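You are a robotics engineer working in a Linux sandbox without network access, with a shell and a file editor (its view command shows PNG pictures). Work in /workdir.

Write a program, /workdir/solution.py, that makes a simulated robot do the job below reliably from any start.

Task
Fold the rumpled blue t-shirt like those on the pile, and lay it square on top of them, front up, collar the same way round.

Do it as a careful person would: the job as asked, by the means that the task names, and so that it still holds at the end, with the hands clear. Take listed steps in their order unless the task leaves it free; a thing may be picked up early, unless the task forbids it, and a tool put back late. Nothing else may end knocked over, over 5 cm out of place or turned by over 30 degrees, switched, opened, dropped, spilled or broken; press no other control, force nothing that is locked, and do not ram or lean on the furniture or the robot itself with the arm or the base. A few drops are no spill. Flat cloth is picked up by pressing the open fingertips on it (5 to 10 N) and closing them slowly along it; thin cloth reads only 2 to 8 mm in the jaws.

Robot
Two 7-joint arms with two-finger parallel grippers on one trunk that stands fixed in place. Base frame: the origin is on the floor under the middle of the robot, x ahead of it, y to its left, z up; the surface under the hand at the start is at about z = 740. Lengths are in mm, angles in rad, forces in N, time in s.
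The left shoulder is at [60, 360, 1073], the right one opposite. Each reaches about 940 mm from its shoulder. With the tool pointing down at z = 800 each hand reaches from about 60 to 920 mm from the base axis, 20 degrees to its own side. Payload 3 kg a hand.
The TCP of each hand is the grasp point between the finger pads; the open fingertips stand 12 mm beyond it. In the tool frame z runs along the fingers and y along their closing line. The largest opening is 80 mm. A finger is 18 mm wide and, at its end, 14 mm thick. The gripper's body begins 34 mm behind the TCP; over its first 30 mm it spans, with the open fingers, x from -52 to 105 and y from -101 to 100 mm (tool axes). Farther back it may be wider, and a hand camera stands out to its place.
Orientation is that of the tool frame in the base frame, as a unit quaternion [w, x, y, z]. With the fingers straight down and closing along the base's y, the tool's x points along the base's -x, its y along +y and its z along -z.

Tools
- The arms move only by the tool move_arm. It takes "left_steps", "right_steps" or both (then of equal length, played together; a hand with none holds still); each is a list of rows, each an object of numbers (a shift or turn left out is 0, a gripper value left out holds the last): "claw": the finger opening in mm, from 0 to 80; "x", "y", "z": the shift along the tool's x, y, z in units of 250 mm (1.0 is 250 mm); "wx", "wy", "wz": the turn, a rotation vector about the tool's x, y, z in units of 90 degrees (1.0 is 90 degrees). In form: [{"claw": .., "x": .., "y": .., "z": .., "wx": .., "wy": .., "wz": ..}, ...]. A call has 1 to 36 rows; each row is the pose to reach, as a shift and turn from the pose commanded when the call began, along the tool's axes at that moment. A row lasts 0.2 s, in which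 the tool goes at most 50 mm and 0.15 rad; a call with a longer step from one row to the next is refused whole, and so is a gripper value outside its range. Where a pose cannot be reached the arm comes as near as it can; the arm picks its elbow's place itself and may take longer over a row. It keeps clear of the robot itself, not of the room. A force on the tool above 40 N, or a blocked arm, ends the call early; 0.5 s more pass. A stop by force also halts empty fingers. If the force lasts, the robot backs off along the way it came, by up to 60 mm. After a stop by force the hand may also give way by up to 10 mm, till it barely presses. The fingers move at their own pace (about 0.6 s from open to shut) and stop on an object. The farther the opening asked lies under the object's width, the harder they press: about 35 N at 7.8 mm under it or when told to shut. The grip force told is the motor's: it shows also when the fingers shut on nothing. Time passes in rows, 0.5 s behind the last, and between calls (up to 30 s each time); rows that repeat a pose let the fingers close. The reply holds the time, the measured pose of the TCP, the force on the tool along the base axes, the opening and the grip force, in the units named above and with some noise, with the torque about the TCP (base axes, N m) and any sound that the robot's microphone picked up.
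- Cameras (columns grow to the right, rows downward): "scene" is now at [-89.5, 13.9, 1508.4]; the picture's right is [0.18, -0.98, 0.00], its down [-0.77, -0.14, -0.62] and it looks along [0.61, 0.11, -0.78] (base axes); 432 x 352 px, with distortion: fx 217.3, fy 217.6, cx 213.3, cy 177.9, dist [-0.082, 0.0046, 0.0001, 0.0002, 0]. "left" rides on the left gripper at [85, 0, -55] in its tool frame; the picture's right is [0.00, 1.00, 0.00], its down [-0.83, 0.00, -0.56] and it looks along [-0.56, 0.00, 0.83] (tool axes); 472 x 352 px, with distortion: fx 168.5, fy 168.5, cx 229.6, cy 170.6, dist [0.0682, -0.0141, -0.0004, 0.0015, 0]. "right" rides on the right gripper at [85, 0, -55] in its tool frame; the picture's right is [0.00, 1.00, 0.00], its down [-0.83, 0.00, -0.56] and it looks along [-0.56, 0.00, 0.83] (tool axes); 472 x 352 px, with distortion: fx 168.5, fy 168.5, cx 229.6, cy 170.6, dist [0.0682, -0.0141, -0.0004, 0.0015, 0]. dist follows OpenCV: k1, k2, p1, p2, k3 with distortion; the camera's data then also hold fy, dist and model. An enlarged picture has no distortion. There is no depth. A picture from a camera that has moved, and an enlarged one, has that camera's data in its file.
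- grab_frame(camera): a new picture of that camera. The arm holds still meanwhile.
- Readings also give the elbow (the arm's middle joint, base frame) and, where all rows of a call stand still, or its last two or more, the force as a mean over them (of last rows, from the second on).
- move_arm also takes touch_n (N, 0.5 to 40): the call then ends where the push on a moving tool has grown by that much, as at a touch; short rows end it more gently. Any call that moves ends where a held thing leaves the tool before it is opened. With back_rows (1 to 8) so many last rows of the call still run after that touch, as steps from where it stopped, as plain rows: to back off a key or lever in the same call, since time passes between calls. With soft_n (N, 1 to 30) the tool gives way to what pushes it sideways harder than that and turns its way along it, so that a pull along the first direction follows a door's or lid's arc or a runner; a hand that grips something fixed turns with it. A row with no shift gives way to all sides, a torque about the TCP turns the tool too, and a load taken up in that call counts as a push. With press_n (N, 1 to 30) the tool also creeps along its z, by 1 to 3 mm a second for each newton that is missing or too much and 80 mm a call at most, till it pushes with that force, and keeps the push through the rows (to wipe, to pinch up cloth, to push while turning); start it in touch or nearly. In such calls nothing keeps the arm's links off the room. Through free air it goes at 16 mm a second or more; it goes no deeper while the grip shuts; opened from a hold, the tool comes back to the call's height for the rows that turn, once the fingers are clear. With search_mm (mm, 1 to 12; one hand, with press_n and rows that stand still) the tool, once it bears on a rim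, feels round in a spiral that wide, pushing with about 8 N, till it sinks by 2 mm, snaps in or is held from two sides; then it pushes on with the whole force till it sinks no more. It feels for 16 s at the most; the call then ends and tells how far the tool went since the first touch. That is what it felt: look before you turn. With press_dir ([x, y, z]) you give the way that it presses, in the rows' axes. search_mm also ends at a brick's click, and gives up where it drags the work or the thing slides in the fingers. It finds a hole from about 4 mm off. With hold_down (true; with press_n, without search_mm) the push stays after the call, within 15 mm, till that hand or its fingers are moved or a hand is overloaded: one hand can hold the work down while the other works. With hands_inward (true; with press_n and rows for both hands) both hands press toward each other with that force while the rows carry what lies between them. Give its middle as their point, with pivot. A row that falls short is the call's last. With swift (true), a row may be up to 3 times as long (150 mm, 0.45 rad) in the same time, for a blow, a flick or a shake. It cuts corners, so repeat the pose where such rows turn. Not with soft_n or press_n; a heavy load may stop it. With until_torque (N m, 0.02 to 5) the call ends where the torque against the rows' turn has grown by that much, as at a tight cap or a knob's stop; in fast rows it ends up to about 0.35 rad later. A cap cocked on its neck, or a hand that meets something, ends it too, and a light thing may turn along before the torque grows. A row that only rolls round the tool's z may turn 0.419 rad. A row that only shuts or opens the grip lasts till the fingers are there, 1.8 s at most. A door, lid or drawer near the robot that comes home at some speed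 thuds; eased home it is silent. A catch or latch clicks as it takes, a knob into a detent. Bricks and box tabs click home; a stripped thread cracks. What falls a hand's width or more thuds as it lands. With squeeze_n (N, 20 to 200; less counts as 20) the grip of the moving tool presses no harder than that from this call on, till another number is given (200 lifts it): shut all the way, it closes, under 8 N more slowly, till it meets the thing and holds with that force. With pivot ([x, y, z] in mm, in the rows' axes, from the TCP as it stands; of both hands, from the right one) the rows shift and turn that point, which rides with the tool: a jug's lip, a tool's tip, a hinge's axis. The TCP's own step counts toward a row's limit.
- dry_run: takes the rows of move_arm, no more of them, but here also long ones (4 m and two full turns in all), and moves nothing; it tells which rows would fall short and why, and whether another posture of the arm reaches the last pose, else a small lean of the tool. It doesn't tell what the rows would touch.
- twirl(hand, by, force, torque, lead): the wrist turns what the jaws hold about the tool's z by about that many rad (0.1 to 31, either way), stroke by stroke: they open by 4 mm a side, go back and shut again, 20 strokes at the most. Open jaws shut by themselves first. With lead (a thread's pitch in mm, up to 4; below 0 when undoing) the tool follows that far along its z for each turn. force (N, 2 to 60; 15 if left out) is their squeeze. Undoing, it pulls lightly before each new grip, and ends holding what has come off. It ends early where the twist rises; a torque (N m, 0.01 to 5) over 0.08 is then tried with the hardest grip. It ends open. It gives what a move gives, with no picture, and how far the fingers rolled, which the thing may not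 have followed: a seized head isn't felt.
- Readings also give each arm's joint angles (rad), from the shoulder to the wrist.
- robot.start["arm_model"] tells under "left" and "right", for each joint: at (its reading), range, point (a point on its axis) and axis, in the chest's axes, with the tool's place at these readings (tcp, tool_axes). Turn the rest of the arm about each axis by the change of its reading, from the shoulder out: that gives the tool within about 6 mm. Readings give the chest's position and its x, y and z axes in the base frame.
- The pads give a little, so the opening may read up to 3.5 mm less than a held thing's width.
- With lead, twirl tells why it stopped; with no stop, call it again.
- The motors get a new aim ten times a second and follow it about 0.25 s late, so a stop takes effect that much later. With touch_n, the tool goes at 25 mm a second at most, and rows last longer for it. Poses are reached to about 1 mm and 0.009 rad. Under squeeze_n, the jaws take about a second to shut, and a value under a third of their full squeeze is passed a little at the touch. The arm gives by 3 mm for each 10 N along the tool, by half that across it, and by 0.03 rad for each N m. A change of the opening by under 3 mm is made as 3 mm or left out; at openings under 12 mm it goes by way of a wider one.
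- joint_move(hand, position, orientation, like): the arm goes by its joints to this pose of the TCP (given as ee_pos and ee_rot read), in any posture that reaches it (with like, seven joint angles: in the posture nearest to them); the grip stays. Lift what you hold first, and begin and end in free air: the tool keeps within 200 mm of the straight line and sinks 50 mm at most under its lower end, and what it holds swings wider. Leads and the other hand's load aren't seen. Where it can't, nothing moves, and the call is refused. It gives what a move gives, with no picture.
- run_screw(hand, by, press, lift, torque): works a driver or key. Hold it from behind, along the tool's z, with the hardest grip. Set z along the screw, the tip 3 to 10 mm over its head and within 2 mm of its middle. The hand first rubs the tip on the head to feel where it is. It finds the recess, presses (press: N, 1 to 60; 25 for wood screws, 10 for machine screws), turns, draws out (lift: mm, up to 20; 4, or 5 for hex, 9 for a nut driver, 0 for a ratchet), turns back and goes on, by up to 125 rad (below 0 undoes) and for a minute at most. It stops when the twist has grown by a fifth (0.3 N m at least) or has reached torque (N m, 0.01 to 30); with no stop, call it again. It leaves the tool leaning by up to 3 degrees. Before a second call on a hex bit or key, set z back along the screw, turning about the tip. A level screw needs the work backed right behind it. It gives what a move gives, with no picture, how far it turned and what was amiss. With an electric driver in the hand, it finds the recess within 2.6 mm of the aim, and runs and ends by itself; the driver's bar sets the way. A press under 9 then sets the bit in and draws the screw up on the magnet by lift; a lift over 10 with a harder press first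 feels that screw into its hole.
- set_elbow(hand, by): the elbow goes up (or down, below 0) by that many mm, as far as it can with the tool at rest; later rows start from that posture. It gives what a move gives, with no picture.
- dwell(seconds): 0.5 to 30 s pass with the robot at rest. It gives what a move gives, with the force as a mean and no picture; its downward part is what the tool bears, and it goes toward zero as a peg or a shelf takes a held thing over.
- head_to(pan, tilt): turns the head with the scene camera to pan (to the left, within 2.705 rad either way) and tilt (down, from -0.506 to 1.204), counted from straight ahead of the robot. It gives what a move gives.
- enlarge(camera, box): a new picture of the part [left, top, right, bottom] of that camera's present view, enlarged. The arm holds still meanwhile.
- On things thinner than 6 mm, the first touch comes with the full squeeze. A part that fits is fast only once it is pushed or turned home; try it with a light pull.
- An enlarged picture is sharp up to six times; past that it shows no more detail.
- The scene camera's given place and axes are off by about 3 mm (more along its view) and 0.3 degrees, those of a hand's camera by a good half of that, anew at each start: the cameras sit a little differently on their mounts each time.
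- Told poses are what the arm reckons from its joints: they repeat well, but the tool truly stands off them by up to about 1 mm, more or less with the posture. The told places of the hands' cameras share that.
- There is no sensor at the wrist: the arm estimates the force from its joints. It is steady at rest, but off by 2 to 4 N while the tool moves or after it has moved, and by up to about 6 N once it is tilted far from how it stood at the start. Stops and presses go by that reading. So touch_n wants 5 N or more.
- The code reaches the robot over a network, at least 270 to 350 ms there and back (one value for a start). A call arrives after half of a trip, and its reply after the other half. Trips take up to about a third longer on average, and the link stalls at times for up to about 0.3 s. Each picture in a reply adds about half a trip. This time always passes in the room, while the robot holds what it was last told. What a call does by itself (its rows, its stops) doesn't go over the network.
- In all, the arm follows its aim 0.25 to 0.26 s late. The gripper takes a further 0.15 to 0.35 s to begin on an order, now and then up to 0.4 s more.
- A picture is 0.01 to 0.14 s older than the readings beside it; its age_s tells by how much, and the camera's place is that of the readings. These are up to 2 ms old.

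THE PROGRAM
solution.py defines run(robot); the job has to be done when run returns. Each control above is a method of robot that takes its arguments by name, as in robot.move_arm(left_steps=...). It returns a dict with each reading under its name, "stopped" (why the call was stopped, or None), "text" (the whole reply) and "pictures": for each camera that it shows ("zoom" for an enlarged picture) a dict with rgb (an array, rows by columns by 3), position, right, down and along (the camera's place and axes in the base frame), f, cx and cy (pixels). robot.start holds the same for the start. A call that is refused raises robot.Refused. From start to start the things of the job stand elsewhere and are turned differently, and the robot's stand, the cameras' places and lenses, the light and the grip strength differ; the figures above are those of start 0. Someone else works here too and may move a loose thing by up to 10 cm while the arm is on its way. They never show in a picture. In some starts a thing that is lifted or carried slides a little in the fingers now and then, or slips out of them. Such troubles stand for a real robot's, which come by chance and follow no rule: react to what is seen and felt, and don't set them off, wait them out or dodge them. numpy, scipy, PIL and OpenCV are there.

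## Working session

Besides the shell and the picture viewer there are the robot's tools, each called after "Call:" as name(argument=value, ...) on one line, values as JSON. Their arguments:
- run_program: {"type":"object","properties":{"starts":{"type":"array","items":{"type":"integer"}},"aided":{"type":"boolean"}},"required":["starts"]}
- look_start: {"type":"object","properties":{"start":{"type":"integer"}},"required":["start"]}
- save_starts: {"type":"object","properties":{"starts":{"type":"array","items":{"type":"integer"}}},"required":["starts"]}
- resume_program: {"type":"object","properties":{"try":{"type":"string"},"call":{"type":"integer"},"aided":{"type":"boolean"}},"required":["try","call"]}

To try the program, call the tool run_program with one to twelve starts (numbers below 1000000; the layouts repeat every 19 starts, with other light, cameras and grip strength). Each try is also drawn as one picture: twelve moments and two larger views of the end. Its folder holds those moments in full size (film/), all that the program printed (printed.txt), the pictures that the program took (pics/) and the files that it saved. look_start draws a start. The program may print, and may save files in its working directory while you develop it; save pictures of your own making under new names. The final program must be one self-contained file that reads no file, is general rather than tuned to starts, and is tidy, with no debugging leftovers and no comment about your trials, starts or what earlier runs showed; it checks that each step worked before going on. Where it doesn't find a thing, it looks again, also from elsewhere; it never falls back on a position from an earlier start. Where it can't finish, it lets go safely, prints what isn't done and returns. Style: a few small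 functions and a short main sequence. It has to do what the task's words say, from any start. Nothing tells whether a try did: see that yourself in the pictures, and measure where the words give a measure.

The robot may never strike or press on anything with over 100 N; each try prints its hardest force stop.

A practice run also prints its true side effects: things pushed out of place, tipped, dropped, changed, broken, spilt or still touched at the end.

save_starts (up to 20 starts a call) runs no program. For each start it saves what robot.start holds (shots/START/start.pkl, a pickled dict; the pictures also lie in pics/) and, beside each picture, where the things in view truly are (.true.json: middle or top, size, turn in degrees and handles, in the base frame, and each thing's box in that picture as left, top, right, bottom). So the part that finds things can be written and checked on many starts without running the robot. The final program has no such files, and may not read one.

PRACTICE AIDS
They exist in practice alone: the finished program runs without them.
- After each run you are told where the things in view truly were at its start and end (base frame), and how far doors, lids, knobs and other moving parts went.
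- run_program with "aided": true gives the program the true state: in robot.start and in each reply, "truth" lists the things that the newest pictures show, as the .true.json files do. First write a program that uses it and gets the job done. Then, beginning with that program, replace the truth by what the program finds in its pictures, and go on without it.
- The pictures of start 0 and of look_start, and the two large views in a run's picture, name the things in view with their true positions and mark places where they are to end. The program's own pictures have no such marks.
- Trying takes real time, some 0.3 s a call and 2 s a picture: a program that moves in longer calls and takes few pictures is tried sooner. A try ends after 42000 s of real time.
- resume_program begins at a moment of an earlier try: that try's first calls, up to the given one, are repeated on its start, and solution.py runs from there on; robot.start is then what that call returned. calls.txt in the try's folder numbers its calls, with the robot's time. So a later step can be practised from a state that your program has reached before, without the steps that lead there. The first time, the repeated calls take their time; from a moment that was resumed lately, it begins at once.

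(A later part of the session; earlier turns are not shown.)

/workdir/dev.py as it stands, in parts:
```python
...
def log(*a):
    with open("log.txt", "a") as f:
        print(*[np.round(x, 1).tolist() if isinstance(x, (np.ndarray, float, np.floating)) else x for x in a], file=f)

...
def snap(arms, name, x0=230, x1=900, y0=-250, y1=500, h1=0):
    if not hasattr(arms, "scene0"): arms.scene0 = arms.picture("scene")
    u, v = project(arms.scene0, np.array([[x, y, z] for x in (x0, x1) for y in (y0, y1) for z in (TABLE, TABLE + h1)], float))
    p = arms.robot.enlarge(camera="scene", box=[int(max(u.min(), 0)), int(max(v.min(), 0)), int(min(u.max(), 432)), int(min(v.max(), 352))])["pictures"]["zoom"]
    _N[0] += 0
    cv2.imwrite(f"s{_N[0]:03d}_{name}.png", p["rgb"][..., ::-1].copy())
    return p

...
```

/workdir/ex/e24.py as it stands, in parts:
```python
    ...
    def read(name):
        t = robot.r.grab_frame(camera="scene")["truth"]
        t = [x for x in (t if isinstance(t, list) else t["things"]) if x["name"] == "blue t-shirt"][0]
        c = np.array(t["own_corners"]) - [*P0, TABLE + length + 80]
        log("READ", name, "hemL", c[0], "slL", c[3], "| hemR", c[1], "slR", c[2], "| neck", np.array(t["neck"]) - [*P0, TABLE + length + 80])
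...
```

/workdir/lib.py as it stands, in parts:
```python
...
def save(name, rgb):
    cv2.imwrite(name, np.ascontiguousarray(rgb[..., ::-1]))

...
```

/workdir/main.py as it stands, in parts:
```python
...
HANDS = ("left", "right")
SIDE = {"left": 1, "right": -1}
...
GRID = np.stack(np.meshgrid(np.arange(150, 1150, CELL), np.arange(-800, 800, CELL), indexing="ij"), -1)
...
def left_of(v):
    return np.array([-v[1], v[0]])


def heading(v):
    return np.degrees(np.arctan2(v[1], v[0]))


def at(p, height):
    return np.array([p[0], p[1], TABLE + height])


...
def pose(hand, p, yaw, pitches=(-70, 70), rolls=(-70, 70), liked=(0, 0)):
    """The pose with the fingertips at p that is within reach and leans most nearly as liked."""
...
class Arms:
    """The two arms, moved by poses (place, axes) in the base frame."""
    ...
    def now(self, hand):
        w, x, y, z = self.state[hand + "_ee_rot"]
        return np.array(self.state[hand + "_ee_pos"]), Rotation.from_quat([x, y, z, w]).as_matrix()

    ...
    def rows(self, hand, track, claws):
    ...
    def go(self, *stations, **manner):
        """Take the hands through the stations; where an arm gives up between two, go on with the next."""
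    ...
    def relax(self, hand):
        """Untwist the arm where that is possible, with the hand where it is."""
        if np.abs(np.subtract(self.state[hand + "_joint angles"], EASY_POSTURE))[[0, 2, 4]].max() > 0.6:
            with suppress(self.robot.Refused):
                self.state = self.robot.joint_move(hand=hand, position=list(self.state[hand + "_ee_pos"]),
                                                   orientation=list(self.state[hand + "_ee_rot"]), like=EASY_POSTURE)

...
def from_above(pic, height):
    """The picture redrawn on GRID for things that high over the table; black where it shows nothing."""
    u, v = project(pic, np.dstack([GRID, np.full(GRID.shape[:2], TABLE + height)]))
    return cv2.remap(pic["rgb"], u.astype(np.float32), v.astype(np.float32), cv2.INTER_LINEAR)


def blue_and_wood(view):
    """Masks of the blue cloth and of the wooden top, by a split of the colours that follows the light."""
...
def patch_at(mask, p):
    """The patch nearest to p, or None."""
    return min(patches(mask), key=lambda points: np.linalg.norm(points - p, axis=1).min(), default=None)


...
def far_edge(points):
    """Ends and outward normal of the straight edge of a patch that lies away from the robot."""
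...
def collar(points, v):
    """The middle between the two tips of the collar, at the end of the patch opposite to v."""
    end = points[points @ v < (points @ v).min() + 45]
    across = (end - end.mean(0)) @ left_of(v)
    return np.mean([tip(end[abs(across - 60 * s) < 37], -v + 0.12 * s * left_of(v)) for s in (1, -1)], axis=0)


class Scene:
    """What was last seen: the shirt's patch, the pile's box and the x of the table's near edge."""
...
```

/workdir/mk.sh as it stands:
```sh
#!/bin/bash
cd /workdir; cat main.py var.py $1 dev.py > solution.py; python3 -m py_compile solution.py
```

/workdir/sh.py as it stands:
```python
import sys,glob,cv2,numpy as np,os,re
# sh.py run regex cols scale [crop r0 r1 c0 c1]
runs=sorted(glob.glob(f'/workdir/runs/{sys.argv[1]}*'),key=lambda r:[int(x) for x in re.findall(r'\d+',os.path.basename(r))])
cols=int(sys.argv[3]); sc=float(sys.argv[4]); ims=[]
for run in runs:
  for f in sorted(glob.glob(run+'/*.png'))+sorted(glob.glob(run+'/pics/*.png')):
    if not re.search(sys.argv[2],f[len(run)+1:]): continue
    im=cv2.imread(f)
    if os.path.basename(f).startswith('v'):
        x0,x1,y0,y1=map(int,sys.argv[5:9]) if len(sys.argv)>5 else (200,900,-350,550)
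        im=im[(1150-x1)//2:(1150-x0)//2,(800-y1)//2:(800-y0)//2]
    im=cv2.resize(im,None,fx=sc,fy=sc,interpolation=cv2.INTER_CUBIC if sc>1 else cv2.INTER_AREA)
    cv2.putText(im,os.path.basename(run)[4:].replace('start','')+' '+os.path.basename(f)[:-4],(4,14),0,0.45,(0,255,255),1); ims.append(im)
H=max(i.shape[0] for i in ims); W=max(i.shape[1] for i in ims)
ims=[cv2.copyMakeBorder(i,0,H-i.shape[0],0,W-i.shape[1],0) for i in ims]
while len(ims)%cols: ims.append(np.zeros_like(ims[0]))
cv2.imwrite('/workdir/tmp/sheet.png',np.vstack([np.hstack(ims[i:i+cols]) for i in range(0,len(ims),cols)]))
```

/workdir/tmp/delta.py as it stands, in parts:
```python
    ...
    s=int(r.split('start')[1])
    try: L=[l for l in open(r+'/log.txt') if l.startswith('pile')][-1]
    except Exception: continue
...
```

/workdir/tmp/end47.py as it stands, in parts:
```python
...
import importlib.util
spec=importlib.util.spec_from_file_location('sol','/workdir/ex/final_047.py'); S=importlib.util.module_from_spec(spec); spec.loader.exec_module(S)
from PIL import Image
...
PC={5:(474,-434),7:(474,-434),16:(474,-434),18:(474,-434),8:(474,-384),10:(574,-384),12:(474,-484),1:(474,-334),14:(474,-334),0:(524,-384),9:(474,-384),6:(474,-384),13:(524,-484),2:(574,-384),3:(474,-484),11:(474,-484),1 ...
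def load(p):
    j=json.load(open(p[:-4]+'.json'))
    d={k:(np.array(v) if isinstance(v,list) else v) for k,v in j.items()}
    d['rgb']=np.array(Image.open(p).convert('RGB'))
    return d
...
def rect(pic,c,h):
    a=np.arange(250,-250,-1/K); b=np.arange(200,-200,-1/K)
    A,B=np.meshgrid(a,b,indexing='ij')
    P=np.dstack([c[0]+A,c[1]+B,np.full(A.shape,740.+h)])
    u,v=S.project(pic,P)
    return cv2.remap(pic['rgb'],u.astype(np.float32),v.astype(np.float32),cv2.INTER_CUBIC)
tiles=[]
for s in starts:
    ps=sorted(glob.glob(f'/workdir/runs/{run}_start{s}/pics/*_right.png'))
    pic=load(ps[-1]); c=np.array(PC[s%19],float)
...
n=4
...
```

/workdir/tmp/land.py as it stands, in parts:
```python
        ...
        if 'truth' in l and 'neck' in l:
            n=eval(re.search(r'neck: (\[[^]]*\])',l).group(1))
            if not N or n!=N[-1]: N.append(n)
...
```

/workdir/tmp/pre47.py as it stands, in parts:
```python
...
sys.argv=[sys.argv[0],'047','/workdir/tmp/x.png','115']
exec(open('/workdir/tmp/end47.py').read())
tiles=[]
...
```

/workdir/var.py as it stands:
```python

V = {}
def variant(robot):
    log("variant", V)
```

View /workdir/tmp/out.png

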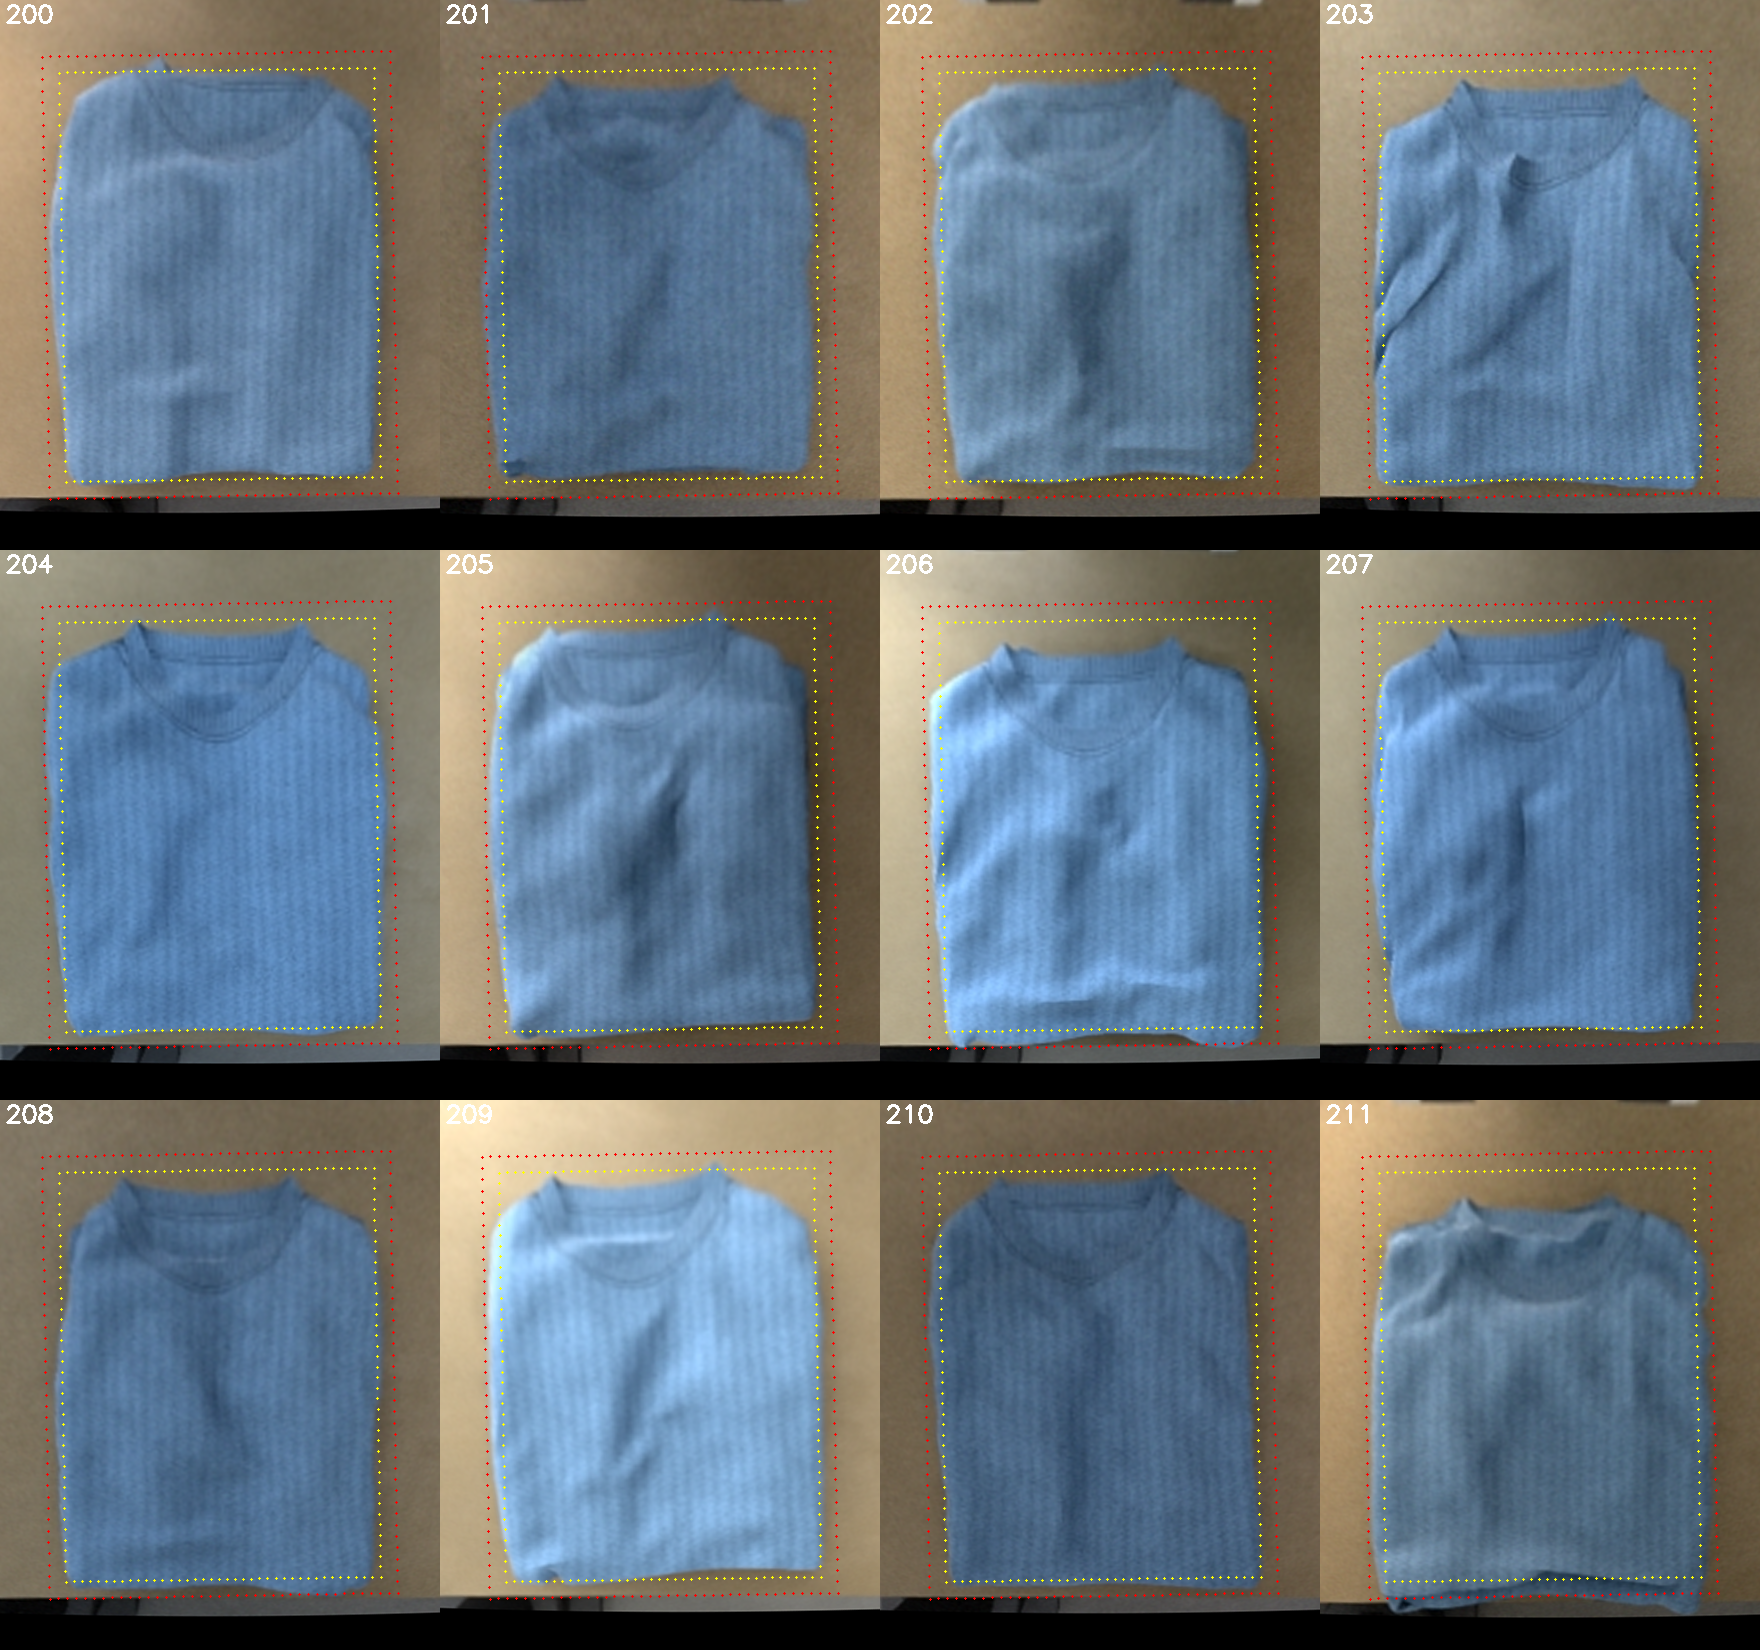

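```bash
cd /workdir; cat > tmp/stages.py <<'E'
import sys, glob, json, numpy as np, cv2
sys.argv_=sys.argv; src=open('/workdir/tmp/end47.py').read().split('tiles=[]')[0]; exec(src.replace('final_047','final_063'))
K=0.8; rows=[]
for s in starts:
    d=f'/workdir/runs/{run}_start{s}/pics/'
    R=sorted(glob.glob(d+'*_right.png')); L=sorted(glob.glob(d+'*_left.png'))
    c=np.array(PC[s%19],float)
    # last survey = last pair with both cameras high
    hi=[p for p in L if json.load(open(p[:-4]+'.json'))['position'][2]>1150 and not p.endswith('000_left.png')][-1]
    hr=[p for p in R if p>hi][0]
    pl,pr=load(hi),load(hr); cy=(pl['position'][1]+pr['position'][1])/2
    views=[S.from_above(p,10) for p in (pl,pr)]
    mask=np.where(S.GRID[...,1]>cy,*[S.blue_and_wood(v)[0] for v in views])&(abs(S.GRID[...,1]-cy)<240)
    sh=S.patch_at(mask,np.array([pl['position'][0],cy])); ends,v=S.far_edge(sh); col=S.collar(sh,v); mid=(ends['left']+ends['right'])/2
    print(s,'skew',round((col-mid)@S.left_of(v),1),'len',round((mid-col)@v),'w',round(np.linalg.norm(ends['left']-ends['right'])),'v',round(S.heading(v),1))
    m=(mid+col)/2; a,b=rect(pl,m,10),rect(pr,m,10); a[:,a.shape[1]//2:]=b[:,a.shape[1]//2:]
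    t=[a]
    for p in R[-2:]:
        im=rect(load(p),c,45).copy(); cv2.rectangle(im,(int(57*K),int(64*K)),(int(343*K),int(436*K)),(255,255,0),1); t.append(im)
    cv2.putText(t[0],str(s),(5,22),0,0.8,(255,255,255),2); rows.append(np.hstack(t))
while len(rows)%2: rows.append(0*rows[0])
Image.fromarray(np.vstack([np.hstack(rows[i:i+2]) for i in range(0,len(rows),2)])).save(out)
E
python3 tmp/stages.py 063 tmp/out.png $(seq 200 211);  python3 tmp/stages.py 063 tmp/out.png 205 209 211 203 206 200 >/dev/null
```

```text
200 skew 6.2 len 374 w 266 v 0.9
201 skew 3.1 len 365 w 274 v -0.9
202 skew 6.9 len 379 w 262 v -2.6
203 skew -1.8 len 377 w 280 v -1.6
204 skew 1.7 len 371 w 278 v -0.2
205 skew 5.1 len 380 w 266 v -1.1
206 skew 13.7 len 373 w 270 v -0.1
207 skew 6.9 len 371 w 274 v -0.0
208 skew 4.7 len 382 w 266 v 0.1
209 skew 8.6 len 367 w 273 v -1.6
210 skew 5.8 len 370 w 277 v -2.7
211 skew 5.7 len 372 w 290 v -0.1
```

View /workdir/tmp/out.png

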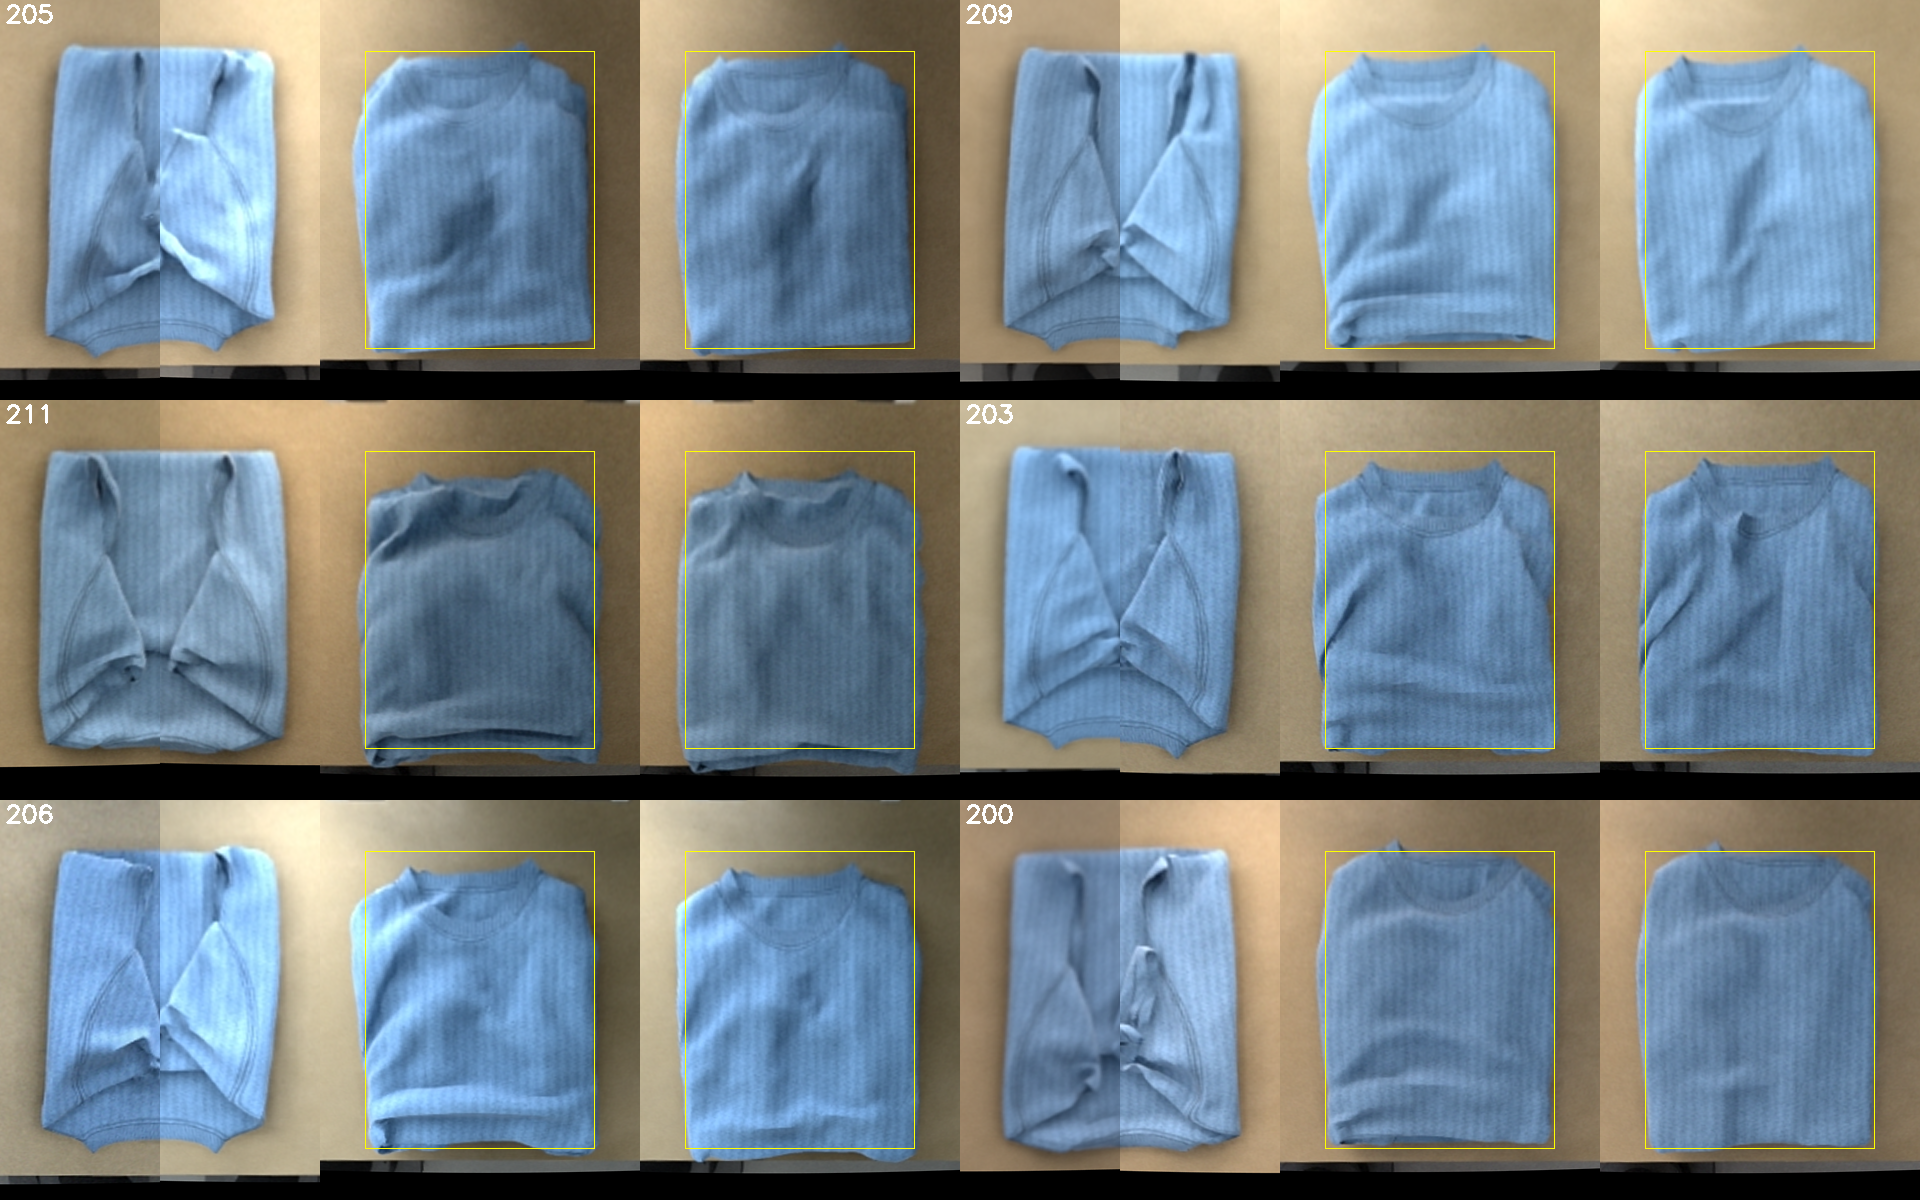

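```bash
cd /workdir; cat > tmp/lat.py <<'E'
import sys, glob, json, re, numpy as np, cv2
sys.argv=['','x','x']; src=open('/workdir/tmp/end47.py').read().split('tiles=[]')[0]; exec(src.replace('final_047','final_063'))
Y63=dict(zip(range(200,212),(-404,-466,-461,-489,-331,-406,-422,-474,-421,-358,-314,-391)))
X63=dict(zip(range(200,212),(766,648,654,699,650,703,634,652,643,699,654,731)))
D=[]; tiles=[]; K=0.9
for r in sorted(glob.glob('/workdir/runs/050*')+glob.glob('/workdir/runs/055*')+glob.glob('/workdir/runs/060*')+glob.glob('/workdir/runs/063*')):
    s=int(r.split('start')[1]); d=r+'/pics/'; c=np.array(PC[s%19],float)
    if '063' in r: x,y=X63[s],Y63[s]; yh=np.nan
    else:
        T=open(r+'/log.txt').read()
        if '\nlength' not in T: continue
        N=[eval(n) for n in re.findall(r'neck: (\[[^]]*\])',T[T.index('\nlength'):])]
        x,y=[n for n in N if n[2]<=783][0][:2]; yh=[n for n in N if n[2]>783][-1][1]-c[1]
    R=sorted(glob.glob(d+'*_right.png')); L=sorted(glob.glob(d+'*_left.png'))
    hi=[p for p in L if json.load(open(p[:-4]+'.json'))['position'][2]>1150 and not p.endswith('000_left.png')][-1]
    hr=[p for p in R if p>hi][0]
    pl,pr=load(hi),load(hr); cy=(pl['position'][1]+pr['position'][1])/2
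    M=[S.blue_and_wood(S.from_above(p,10))[0]&(abs(S.GRID[...,1]-cy)<240) for p in (pl,pr)]
    q=np.array([pl['position'][0],cy])
    sh=S.patch_at(np.where(S.GRID[...,1]>cy,*M),q); ends,v=S.far_edge(sh); col=S.collar(sh,v); mid=(ends['left']+ends['right'])/2
    one=[S.patch_at(m,q) for m in M]
    fe=[np.mean([o[abs(o[:,1]-mid[1]-k)<1.1][:,0].max() for k in range(-30,31,2)]) for o in one]
    cs=[S.collar(o,v) for o in one]
    vs=[S.heading(S.far_edge(o)[1]) for o in one]
    row=[y-c[1],yh,(col-mid)@S.left_of(v),S.heading(v),fe[0]-fe[1],cs[0][1]-cs[1][1],np.mean(vs),c[0],c[1],x-c[0]]
    if s%19!=13: D.append(row)
    print(r[14:],np.round(row,1).tolist())
    a=rect(pl if 1 else pr,col,10); a=a[int(160*K):int(290*K),int(30*K):int(370*K)].copy(); cv2.putText(a,r[14:].replace('start',''),(5,15),0,0.5,(255,255,255),1); tiles.append(a)
D=np.array(D); np.save('/workdir/tmp/lat.npy',D)
print('corr',np.round([np.corrcoef(D[:,0],D[:,k])[0,1] for k in range(2,9)],2))
while len(tiles)%6: tiles.append(0*tiles[0])
Image.fromarray(np.vstack([np.hstack(tiles[i:i+6]) for i in range(0,len(tiles),6)])).save('/workdir/tmp/out.png')
E
python3 tmp/lat.py
```

```text
050_start114 [11.0, 4.0, 5.8, -0.9, -2.0, 2.0, -1.5, 524.0, -384.0, 171.0]
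050_start117 [-2.0, -2.0, 3.5, -0.5, 0.0, 9.5, -0.2, 474.0, -484.0, 180.0]
050_start118 [2.0, 4.0, 7.6, 1.2, -6.0, 5.0, -1.2, 474.0, -434.0, 191.0]
050_start120 [-14.0, -13.0, 1.6, -1.1, 4.0, 6.2, 0.3, 474.0, -384.0, 172.0]
050_start123 [15.0, 10.0, 8.9, 1.0, -4.0, 1.9, -0.1, 474.0, -384.0, 187.0]
050_start127 [18.0, 23.0, 4.0, -0.9, 3.9, -0.2, 0.3, 524.0, -484.0, 172.0]
050_start128 [7.0, 14.0, 6.7, 0.2, -0.6, 0.0, 0.0, 474.0, -334.0, 180.0]
050_start129 [-1.0, 4.0, 4.0, -0.5, 1.2, -0.8, -0.2, 524.0, -434.0, 180.0]
050_start13 [-5.0, 27.0, 25.9, -0.1, 4.0, 5.1, 0.6, 524.0, -484.0, 132.0]
050_start131 [2.0, -1.0, 2.5, 0.2, -0.1, 0.7, 0.6, 474.0, -484.0, 176.0]
050_start2 [-17.0, -7.0, 0.7, 0.2, -2.0, 6.8, -0.7, 574.0, -384.0, 176.0]
050_start8 [17.0, 12.0, 1.9, -1.6, 1.6, 7.6, -1.0, 474.0, -384.0, 171.0]
055_start10 [-8.0, -8.0, 8.6, 0.8, 0.0, -2.1, 0.7, 574.0, -384.0, 182.0]
055_start114 [1.0, 1.0, -0.5, 0.1, -2.0, 0.7, -0.6, 524.0, -384.0, 186.0]
055_start117 [10.0, 2.0, 3.2, -1.8, 0.3, 9.4, -1.6, 474.0, -484.0, 172.0]
055_start12 [-2.0, -4.0, 2.9, -0.4, -0.5, 10.3, -0.4, 474.0, -484.0, 169.0]
055_start123 [3.0, 2.0, 10.2, -0.2, -3.3, 5.2, -1.7, 474.0, -384.0, 190.0]
055_start13 [3.0, 6.0, 7.1, -2.5, 4.0, -1.3, -1.0, 524.0, -484.0, 156.0]
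055_start18 [1.0, -9.0, -1.5, -1.3, 0.9, 3.2, -0.9, 474.0, -434.0, 165.0]
055_start32 [18.0, 14.0, 5.9, 0.4, 0.0, 0.4, 0.5, 524.0, -484.0, 165.0]
055_start5 [6.0, 6.0, 6.4, -0.4, 0.0, -4.7, -0.2, 474.0, -434.0, 187.0]
055_start51 [22.0, 24.0, 8.1, -0.4, -1.3, 6.5, -0.8, 524.0, -484.0, 179.0]
060_start0 [2.0, -4.0, -3.9, 0.6, -0.5, -2.1, 0.3, 524.0, -384.0, 185.0]
060_start1 [17.0, 15.0, 4.6, -1.9, -2.7, 3.9, -2.7, 474.0, -334.0, 181.0]
060_start116 [-1.0, 4.0, 6.2, 0.4, -3.7, 11.4, -0.3, 574.0, -384.0, 168.0]
060_start12 [9.0, 3.0, 5.6, -1.2, 0.0, 9.1, -1.0, 474.0, -484.0, 168.0]
060_start13 [7.0, 14.0, -2.5, -3.2, 4.3, 5.0, -1.4, 524.0, -484.0, 154.0]
060_start15 [-14.0, -10.0, -4.5, -2.1, 1.7, 6.2, -1.3, 524.0, -434.0, 168.0]
060_start16 [15.0, 8.0, 8.6, -2.2, 4.5, 2.9, -0.1, 474.0, -434.0, 166.0]
060_start18 [0.0, -3.0, 7.0, -0.9, 0.3, 0.6, -0.7, 474.0, -434.0, 172.0]
060_start2 [1.0, -1.0, 6.9, 0.2, -1.5, 3.4, -0.3, 574.0, -384.0, 181.0]
060_start3 [19.0, 12.0, 11.8, -0.7, 1.9, 10.5, 0.2, 474.0, -484.0, 167.0]
060_start32 [12.0, 32.0, 5.3, -0.9, -0.1, 5.1, -0.8, 524.0, -484.0, 157.0]
060_start7 [13.0, 6.0, 6.6, -1.4, 4.0, 6.1, -0.3, 474.0, -434.0, 163.0]
063_start200 [-20.0, nan, 6.2, 0.9, -2.0, -5.0, 0.2, 574.0, -384.0, 192.0]
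063_start201 [18.0, nan, 3.1, -0.9, 1.7, -6.1, -0.3, 474.0, -484.0, 174.0]
063_start202 [23.0, nan, 6.9, -2.6, 2.7, 2.4, -1.2, 474.0, -484.0, 180.0]
063_start203 [-5.0, nan, -1.8, -1.6, 4.0, 7.4, -0.1, 524.0, -484.0, 175.0]
063_start204 [3.0, nan, 1.7, -0.2, 4.0, 4.5, 1.2, 474.0, -334.0, 176.0]
063_start205 [28.0, nan, 5.1, -1.1, -1.3, 4.0, -1.1, 524.0, -434.0, 179.0]
063_start206 [12.0, nan, 13.7, -0.1, 3.0, 6.2, 1.0, 474.0, -434.0, 160.0]
063_start207 [10.0, nan, 6.9, -0.0, 0.0, 3.8, 0.0, 474.0, -484.0, 178.0]
063_start208 [13.0, nan, 4.7, 0.1, -2.0, 1.3, -0.5, 474.0, -434.0, 169.0]
063_start209 [26.0, nan, 8.6, -1.6, 2.0, 4.5, -0.9, 524.0, -384.0, 175.0]
063_start210 [20.0, nan, 5.8, -2.7, 2.9, 4.2, -1.4, 474.0, -334.0, 180.0]
063_start211 [-7.0, nan, 5.7, -0.1, 2.0, 1.3, 0.5, 574.0, -384.0, 157.0]
corr [ 0.39 -0.45  0.17  0.08 -0.31 -0.49 -0.14]
```

View /workdir/tmp/out.png

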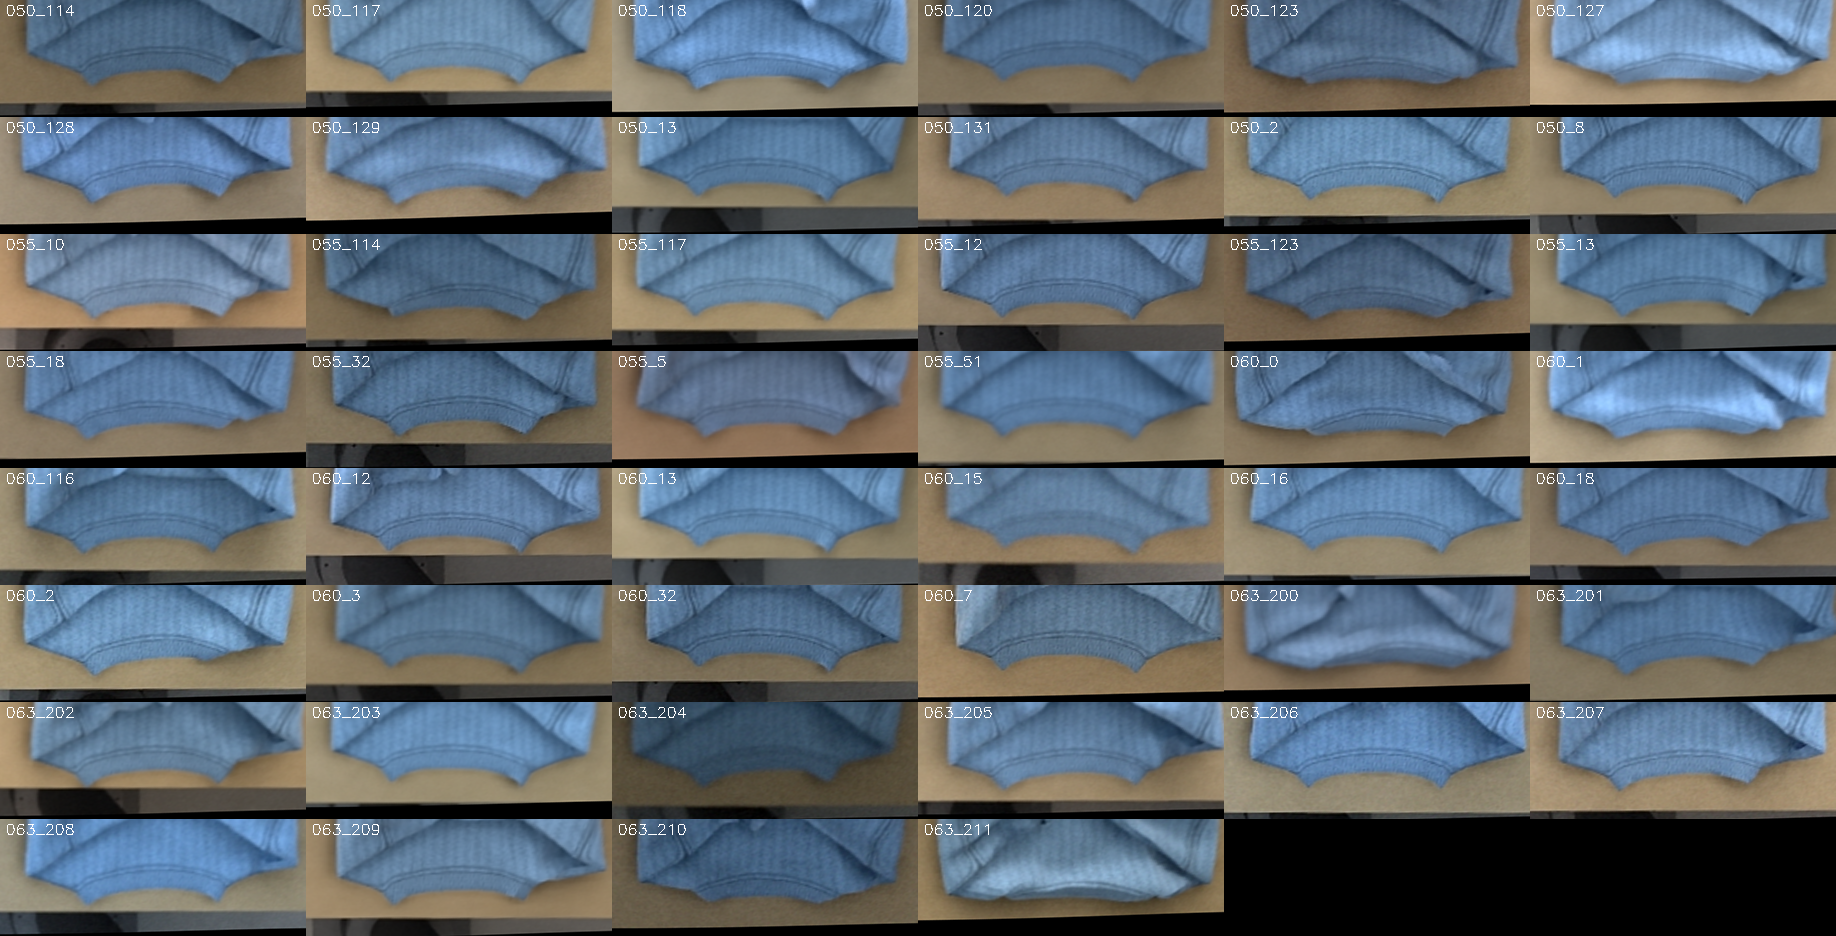

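```bash
cd /workdir; cat > tmp/curl.py <<'E'
import sys, glob, json, re, numpy as np, cv2
runs=sys.argv[1:]; sys.argv=['','x','x']; src=open('/workdir/tmp/end47.py').read().split('tiles=[]')[0]; exec(src.replace('final_047','final_063'))
K=0.7; rows=[]
for r in runs:
    d=f'/workdir/runs/{r}/pics/'
    sc=sorted(glob.glob(d+'*_scene.png')); L=sorted(glob.glob(d+'*_left.png'))
    hi=[p for p in L if json.load(open(p[:-4]+'.json'))['position'][2]>1150 and not p.endswith('000_left.png')]
    if r==runs[0]: print([p[-13:] for p in sc],[p[-12:] for p in hi])
    p=load(hi[1]); c=np.array([p['position'][0]-40,p['position'][1]-200])
    t=[rect(load(sc[2]),c,3)]+[rect(load(x),c,10) for x in hi[1:4]]
    t=[x[int(230*K):] for x in t]; im=np.hstack(t).copy(); cv2.putText(im,r,(5,15),0,0.5,(255,255,255),1); rows.append(im)
Image.fromarray(np.vstack(rows)).save('/workdir/tmp/out.png')
E
python3 tmp/curl.py 063_start211 063_start200 063_start210 060_start1 060_start0 060_start116; grep -h "^edge" runs/0{50,55,60}*/log.txt | awk '{printf "%s/%s ",$2,$4}'; grep "^edge" runs/050_start12[37]/log.txt runs/060_start[01]/log.txt
```

```text
['000_scene.png', '002_scene.png', '018_scene.png'] ['004_left.png', '026_left.png', '046_left.png', '070_left.png']
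298.0/30.0 254.0/22.0 250.0/48.0 248.0/38.0 254.0/48.0 304.0/54.0 254.0/44.0 302.0/50.0 296.0/18.0 252.0/36.0 354.0/32.0 250.0/22.0 348.0/24.0 298.0/40.0 346.0/32.0 254.0/20.0 250.0/16.0 254.0/48.0 296.0/18.0 248.0/48.0 254.0/42.0 296.0/22.0 252.0/52.0 302.0/42.0 300.0/48.0 248.0/48.0 346.0/32.0 250.0/12.0 296.0/20.0 298.0/22.0 248.0/38.0 254.0/24.0 354.0/30.0 252.0/26.0 296.0/26.0 254.0/40.0 runs/050_start123/log.txt:edge 254.0 neck 48.0 lane 89.7
runs/050_start127/log.txt:edge 304.0 neck 54.0 lane 70
runs/060_start0/log.txt:edge 300.0 neck 48.0 lane 88.0
runs/060_start1/log.txt:edge 248.0 neck 48.0 lane 144.0
```

View /workdir/tmp/out.png

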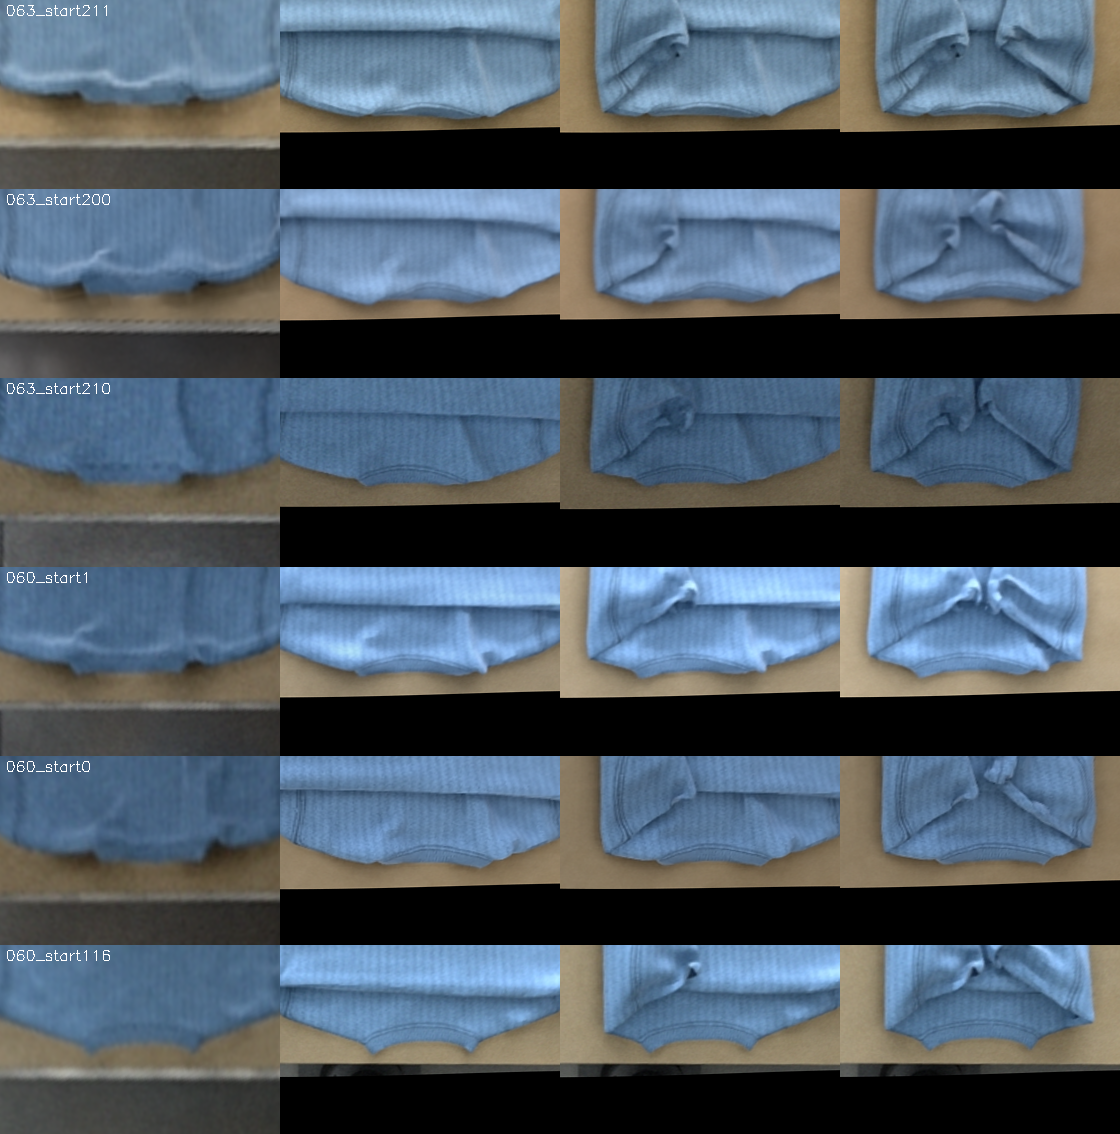

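```bash
cd /workdir; head -20 runs/063_start211/calls.txt | tr '\n' ';'; cat > ex/e50.py <<'E'

def run(robot):
    arms = Arms(robot); scene = Scene(arms)
    tips = {h: arms.now(h)[0] + 12 * arms.now(h)[1][:, 2] for h in HANDS}
    mid = (tips["left"] + tips["right"]) / 2; edge, lane = mid[0] + 25, mid[1]
    log("edge", edge, lane)
    def held(x, z, y=lane):
        return {h: pose(h, at((x, y + SIDE[h] * 225), z), SIDE[h] * 45, (-60, 60), (-60, 60)) for h in HANDS}
    def see(n): snap(arms, n, edge - 120, edge + 200, lane - 330, lane + 330, 100)
    see("hang")
    for x, z in PATH:
        arms.go(held(edge + x, z)); see("p")
E
(echo "PATH = ((-15, 548), (135, 478), (285, 408), (410, 327), (530, 250), (580, 250))"; cat ex/e50.py) > tmp/e.py; ./mk.sh tmp/e.py
```

```text
1 1.6 s move_arm;2 2.0 s grab_frame;3 4.2 s move_arm;4 4.7 s grab_frame;5 5.3 s grab_frame;6 8.2 s move_arm;7 8.6 s grab_frame;8 9.2 s grab_frame;9 11.2 s move_arm;10 15.1 s move_arm;11 16.9 s move_arm;12 17.9 s move_arm;13 23.5 s move_arm;14 28.1 s move_arm;15 28.4 s grab_frame;16 32.8 s move_arm;17 34.8 s move_arm;18 36.2 s move_arm;19 38.3 s move_arm;20 40.4 s move_arm;
```

Call:
resume_program(try="063_start211", call=13, aided=true)

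```text
start 211: the program ran to its end; ended at 41 s after 14 calls; force stops 0; side effects: ln tee is still touched; picture: runs/064_start211/film.png
truly, at the start (base frame, mm): blue t-shirt middle [676.0, 109.0, 751.0], its own corners (two of the hem, then the upper outer ends) [[416.0, 324.0, 742.0], [448.0, -116.0, 741.0], [830.0, -140.0, 763.0], [806.0, 350.0, 741.0]], the middle of its top edge [835.0, 105.0, 742.0], 56% lying open; folded blue t-shirt middle [574.0, -384.0, 769.0], turned -89.0 degrees; folded blue t-shirt middle [591.0, -379.0, 749.0], turned -91.0 degrees
truly, at the end (base frame, mm): blue t-shirt middle [715.0, 87.0, 802.0], its own corners (two of the hem, then the upper outer ends) [[936.0, 331.0, 970.0], [946.0, -137.0, 990.0], [545.0, -181.0, 770.0], [529.0, 342.0, 765.0]], the middle of its top edge [430.0, 84.0, 742.0], 73% lying open
```

```bash
cd /workdir; grep -E "^edge|truth" runs/064_start211/log.txt | sed -e 's/corners.*top_z/top_z/' -e 's/own_corners: \[\[[^]]*\], \[[^]]*\],//' | cut -c1-200; python3 sh.py 064 's0.*' 4 0.55
```

```text
edge 357.7 95.8
   truth {centre: [348, 92, 1095], top_z: 1438,  [363, -175, 897], [349, 347, 895]], lies_open: 0.11, neck: [340, 94, 790]}
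   truth {centre: [358, 93, 1096], top_z: 1438,  [352, -152, 896], [355, 336, 895]], lies_open: 0.15, neck: [384, 96, 791]}
   truth {centre: [347, 91, 965], top_z: 1307,  [347, -171, 766], [343, 342, 763]], lies_open: 0.1, neck: [337, 89, 660]}
   truth {centre: [427, 90, 911], top_z: 1238,  [348, -180, 739], [341, 349, 734]], lies_open: 0.26, neck: [354, 85, 631]}
   truth {centre: [501, 88, 875], top_z: 1166,  [355, -172, 758], [346, 341, 753]], lies_open: 0.46, neck: [337, 83, 653]}
   truth {centre: [592, 88, 830], top_z: 1085,  [444, -174, 772], [423, 339, 766]], lies_open: 0.63, neck: [339, 83, 721]}
   truth {centre: [665, 88, 801], top_z: 1006,  [496, -180, 770], [478, 343, 765]], lies_open: 0.73, neck: [381, 84, 742]}
   truth {centre: [715, 87, 802], top_z: 1004,  [545, -181, 770], [529, 342, 765]], lies_open: 0.73, neck: [430, 84, 742]}
```

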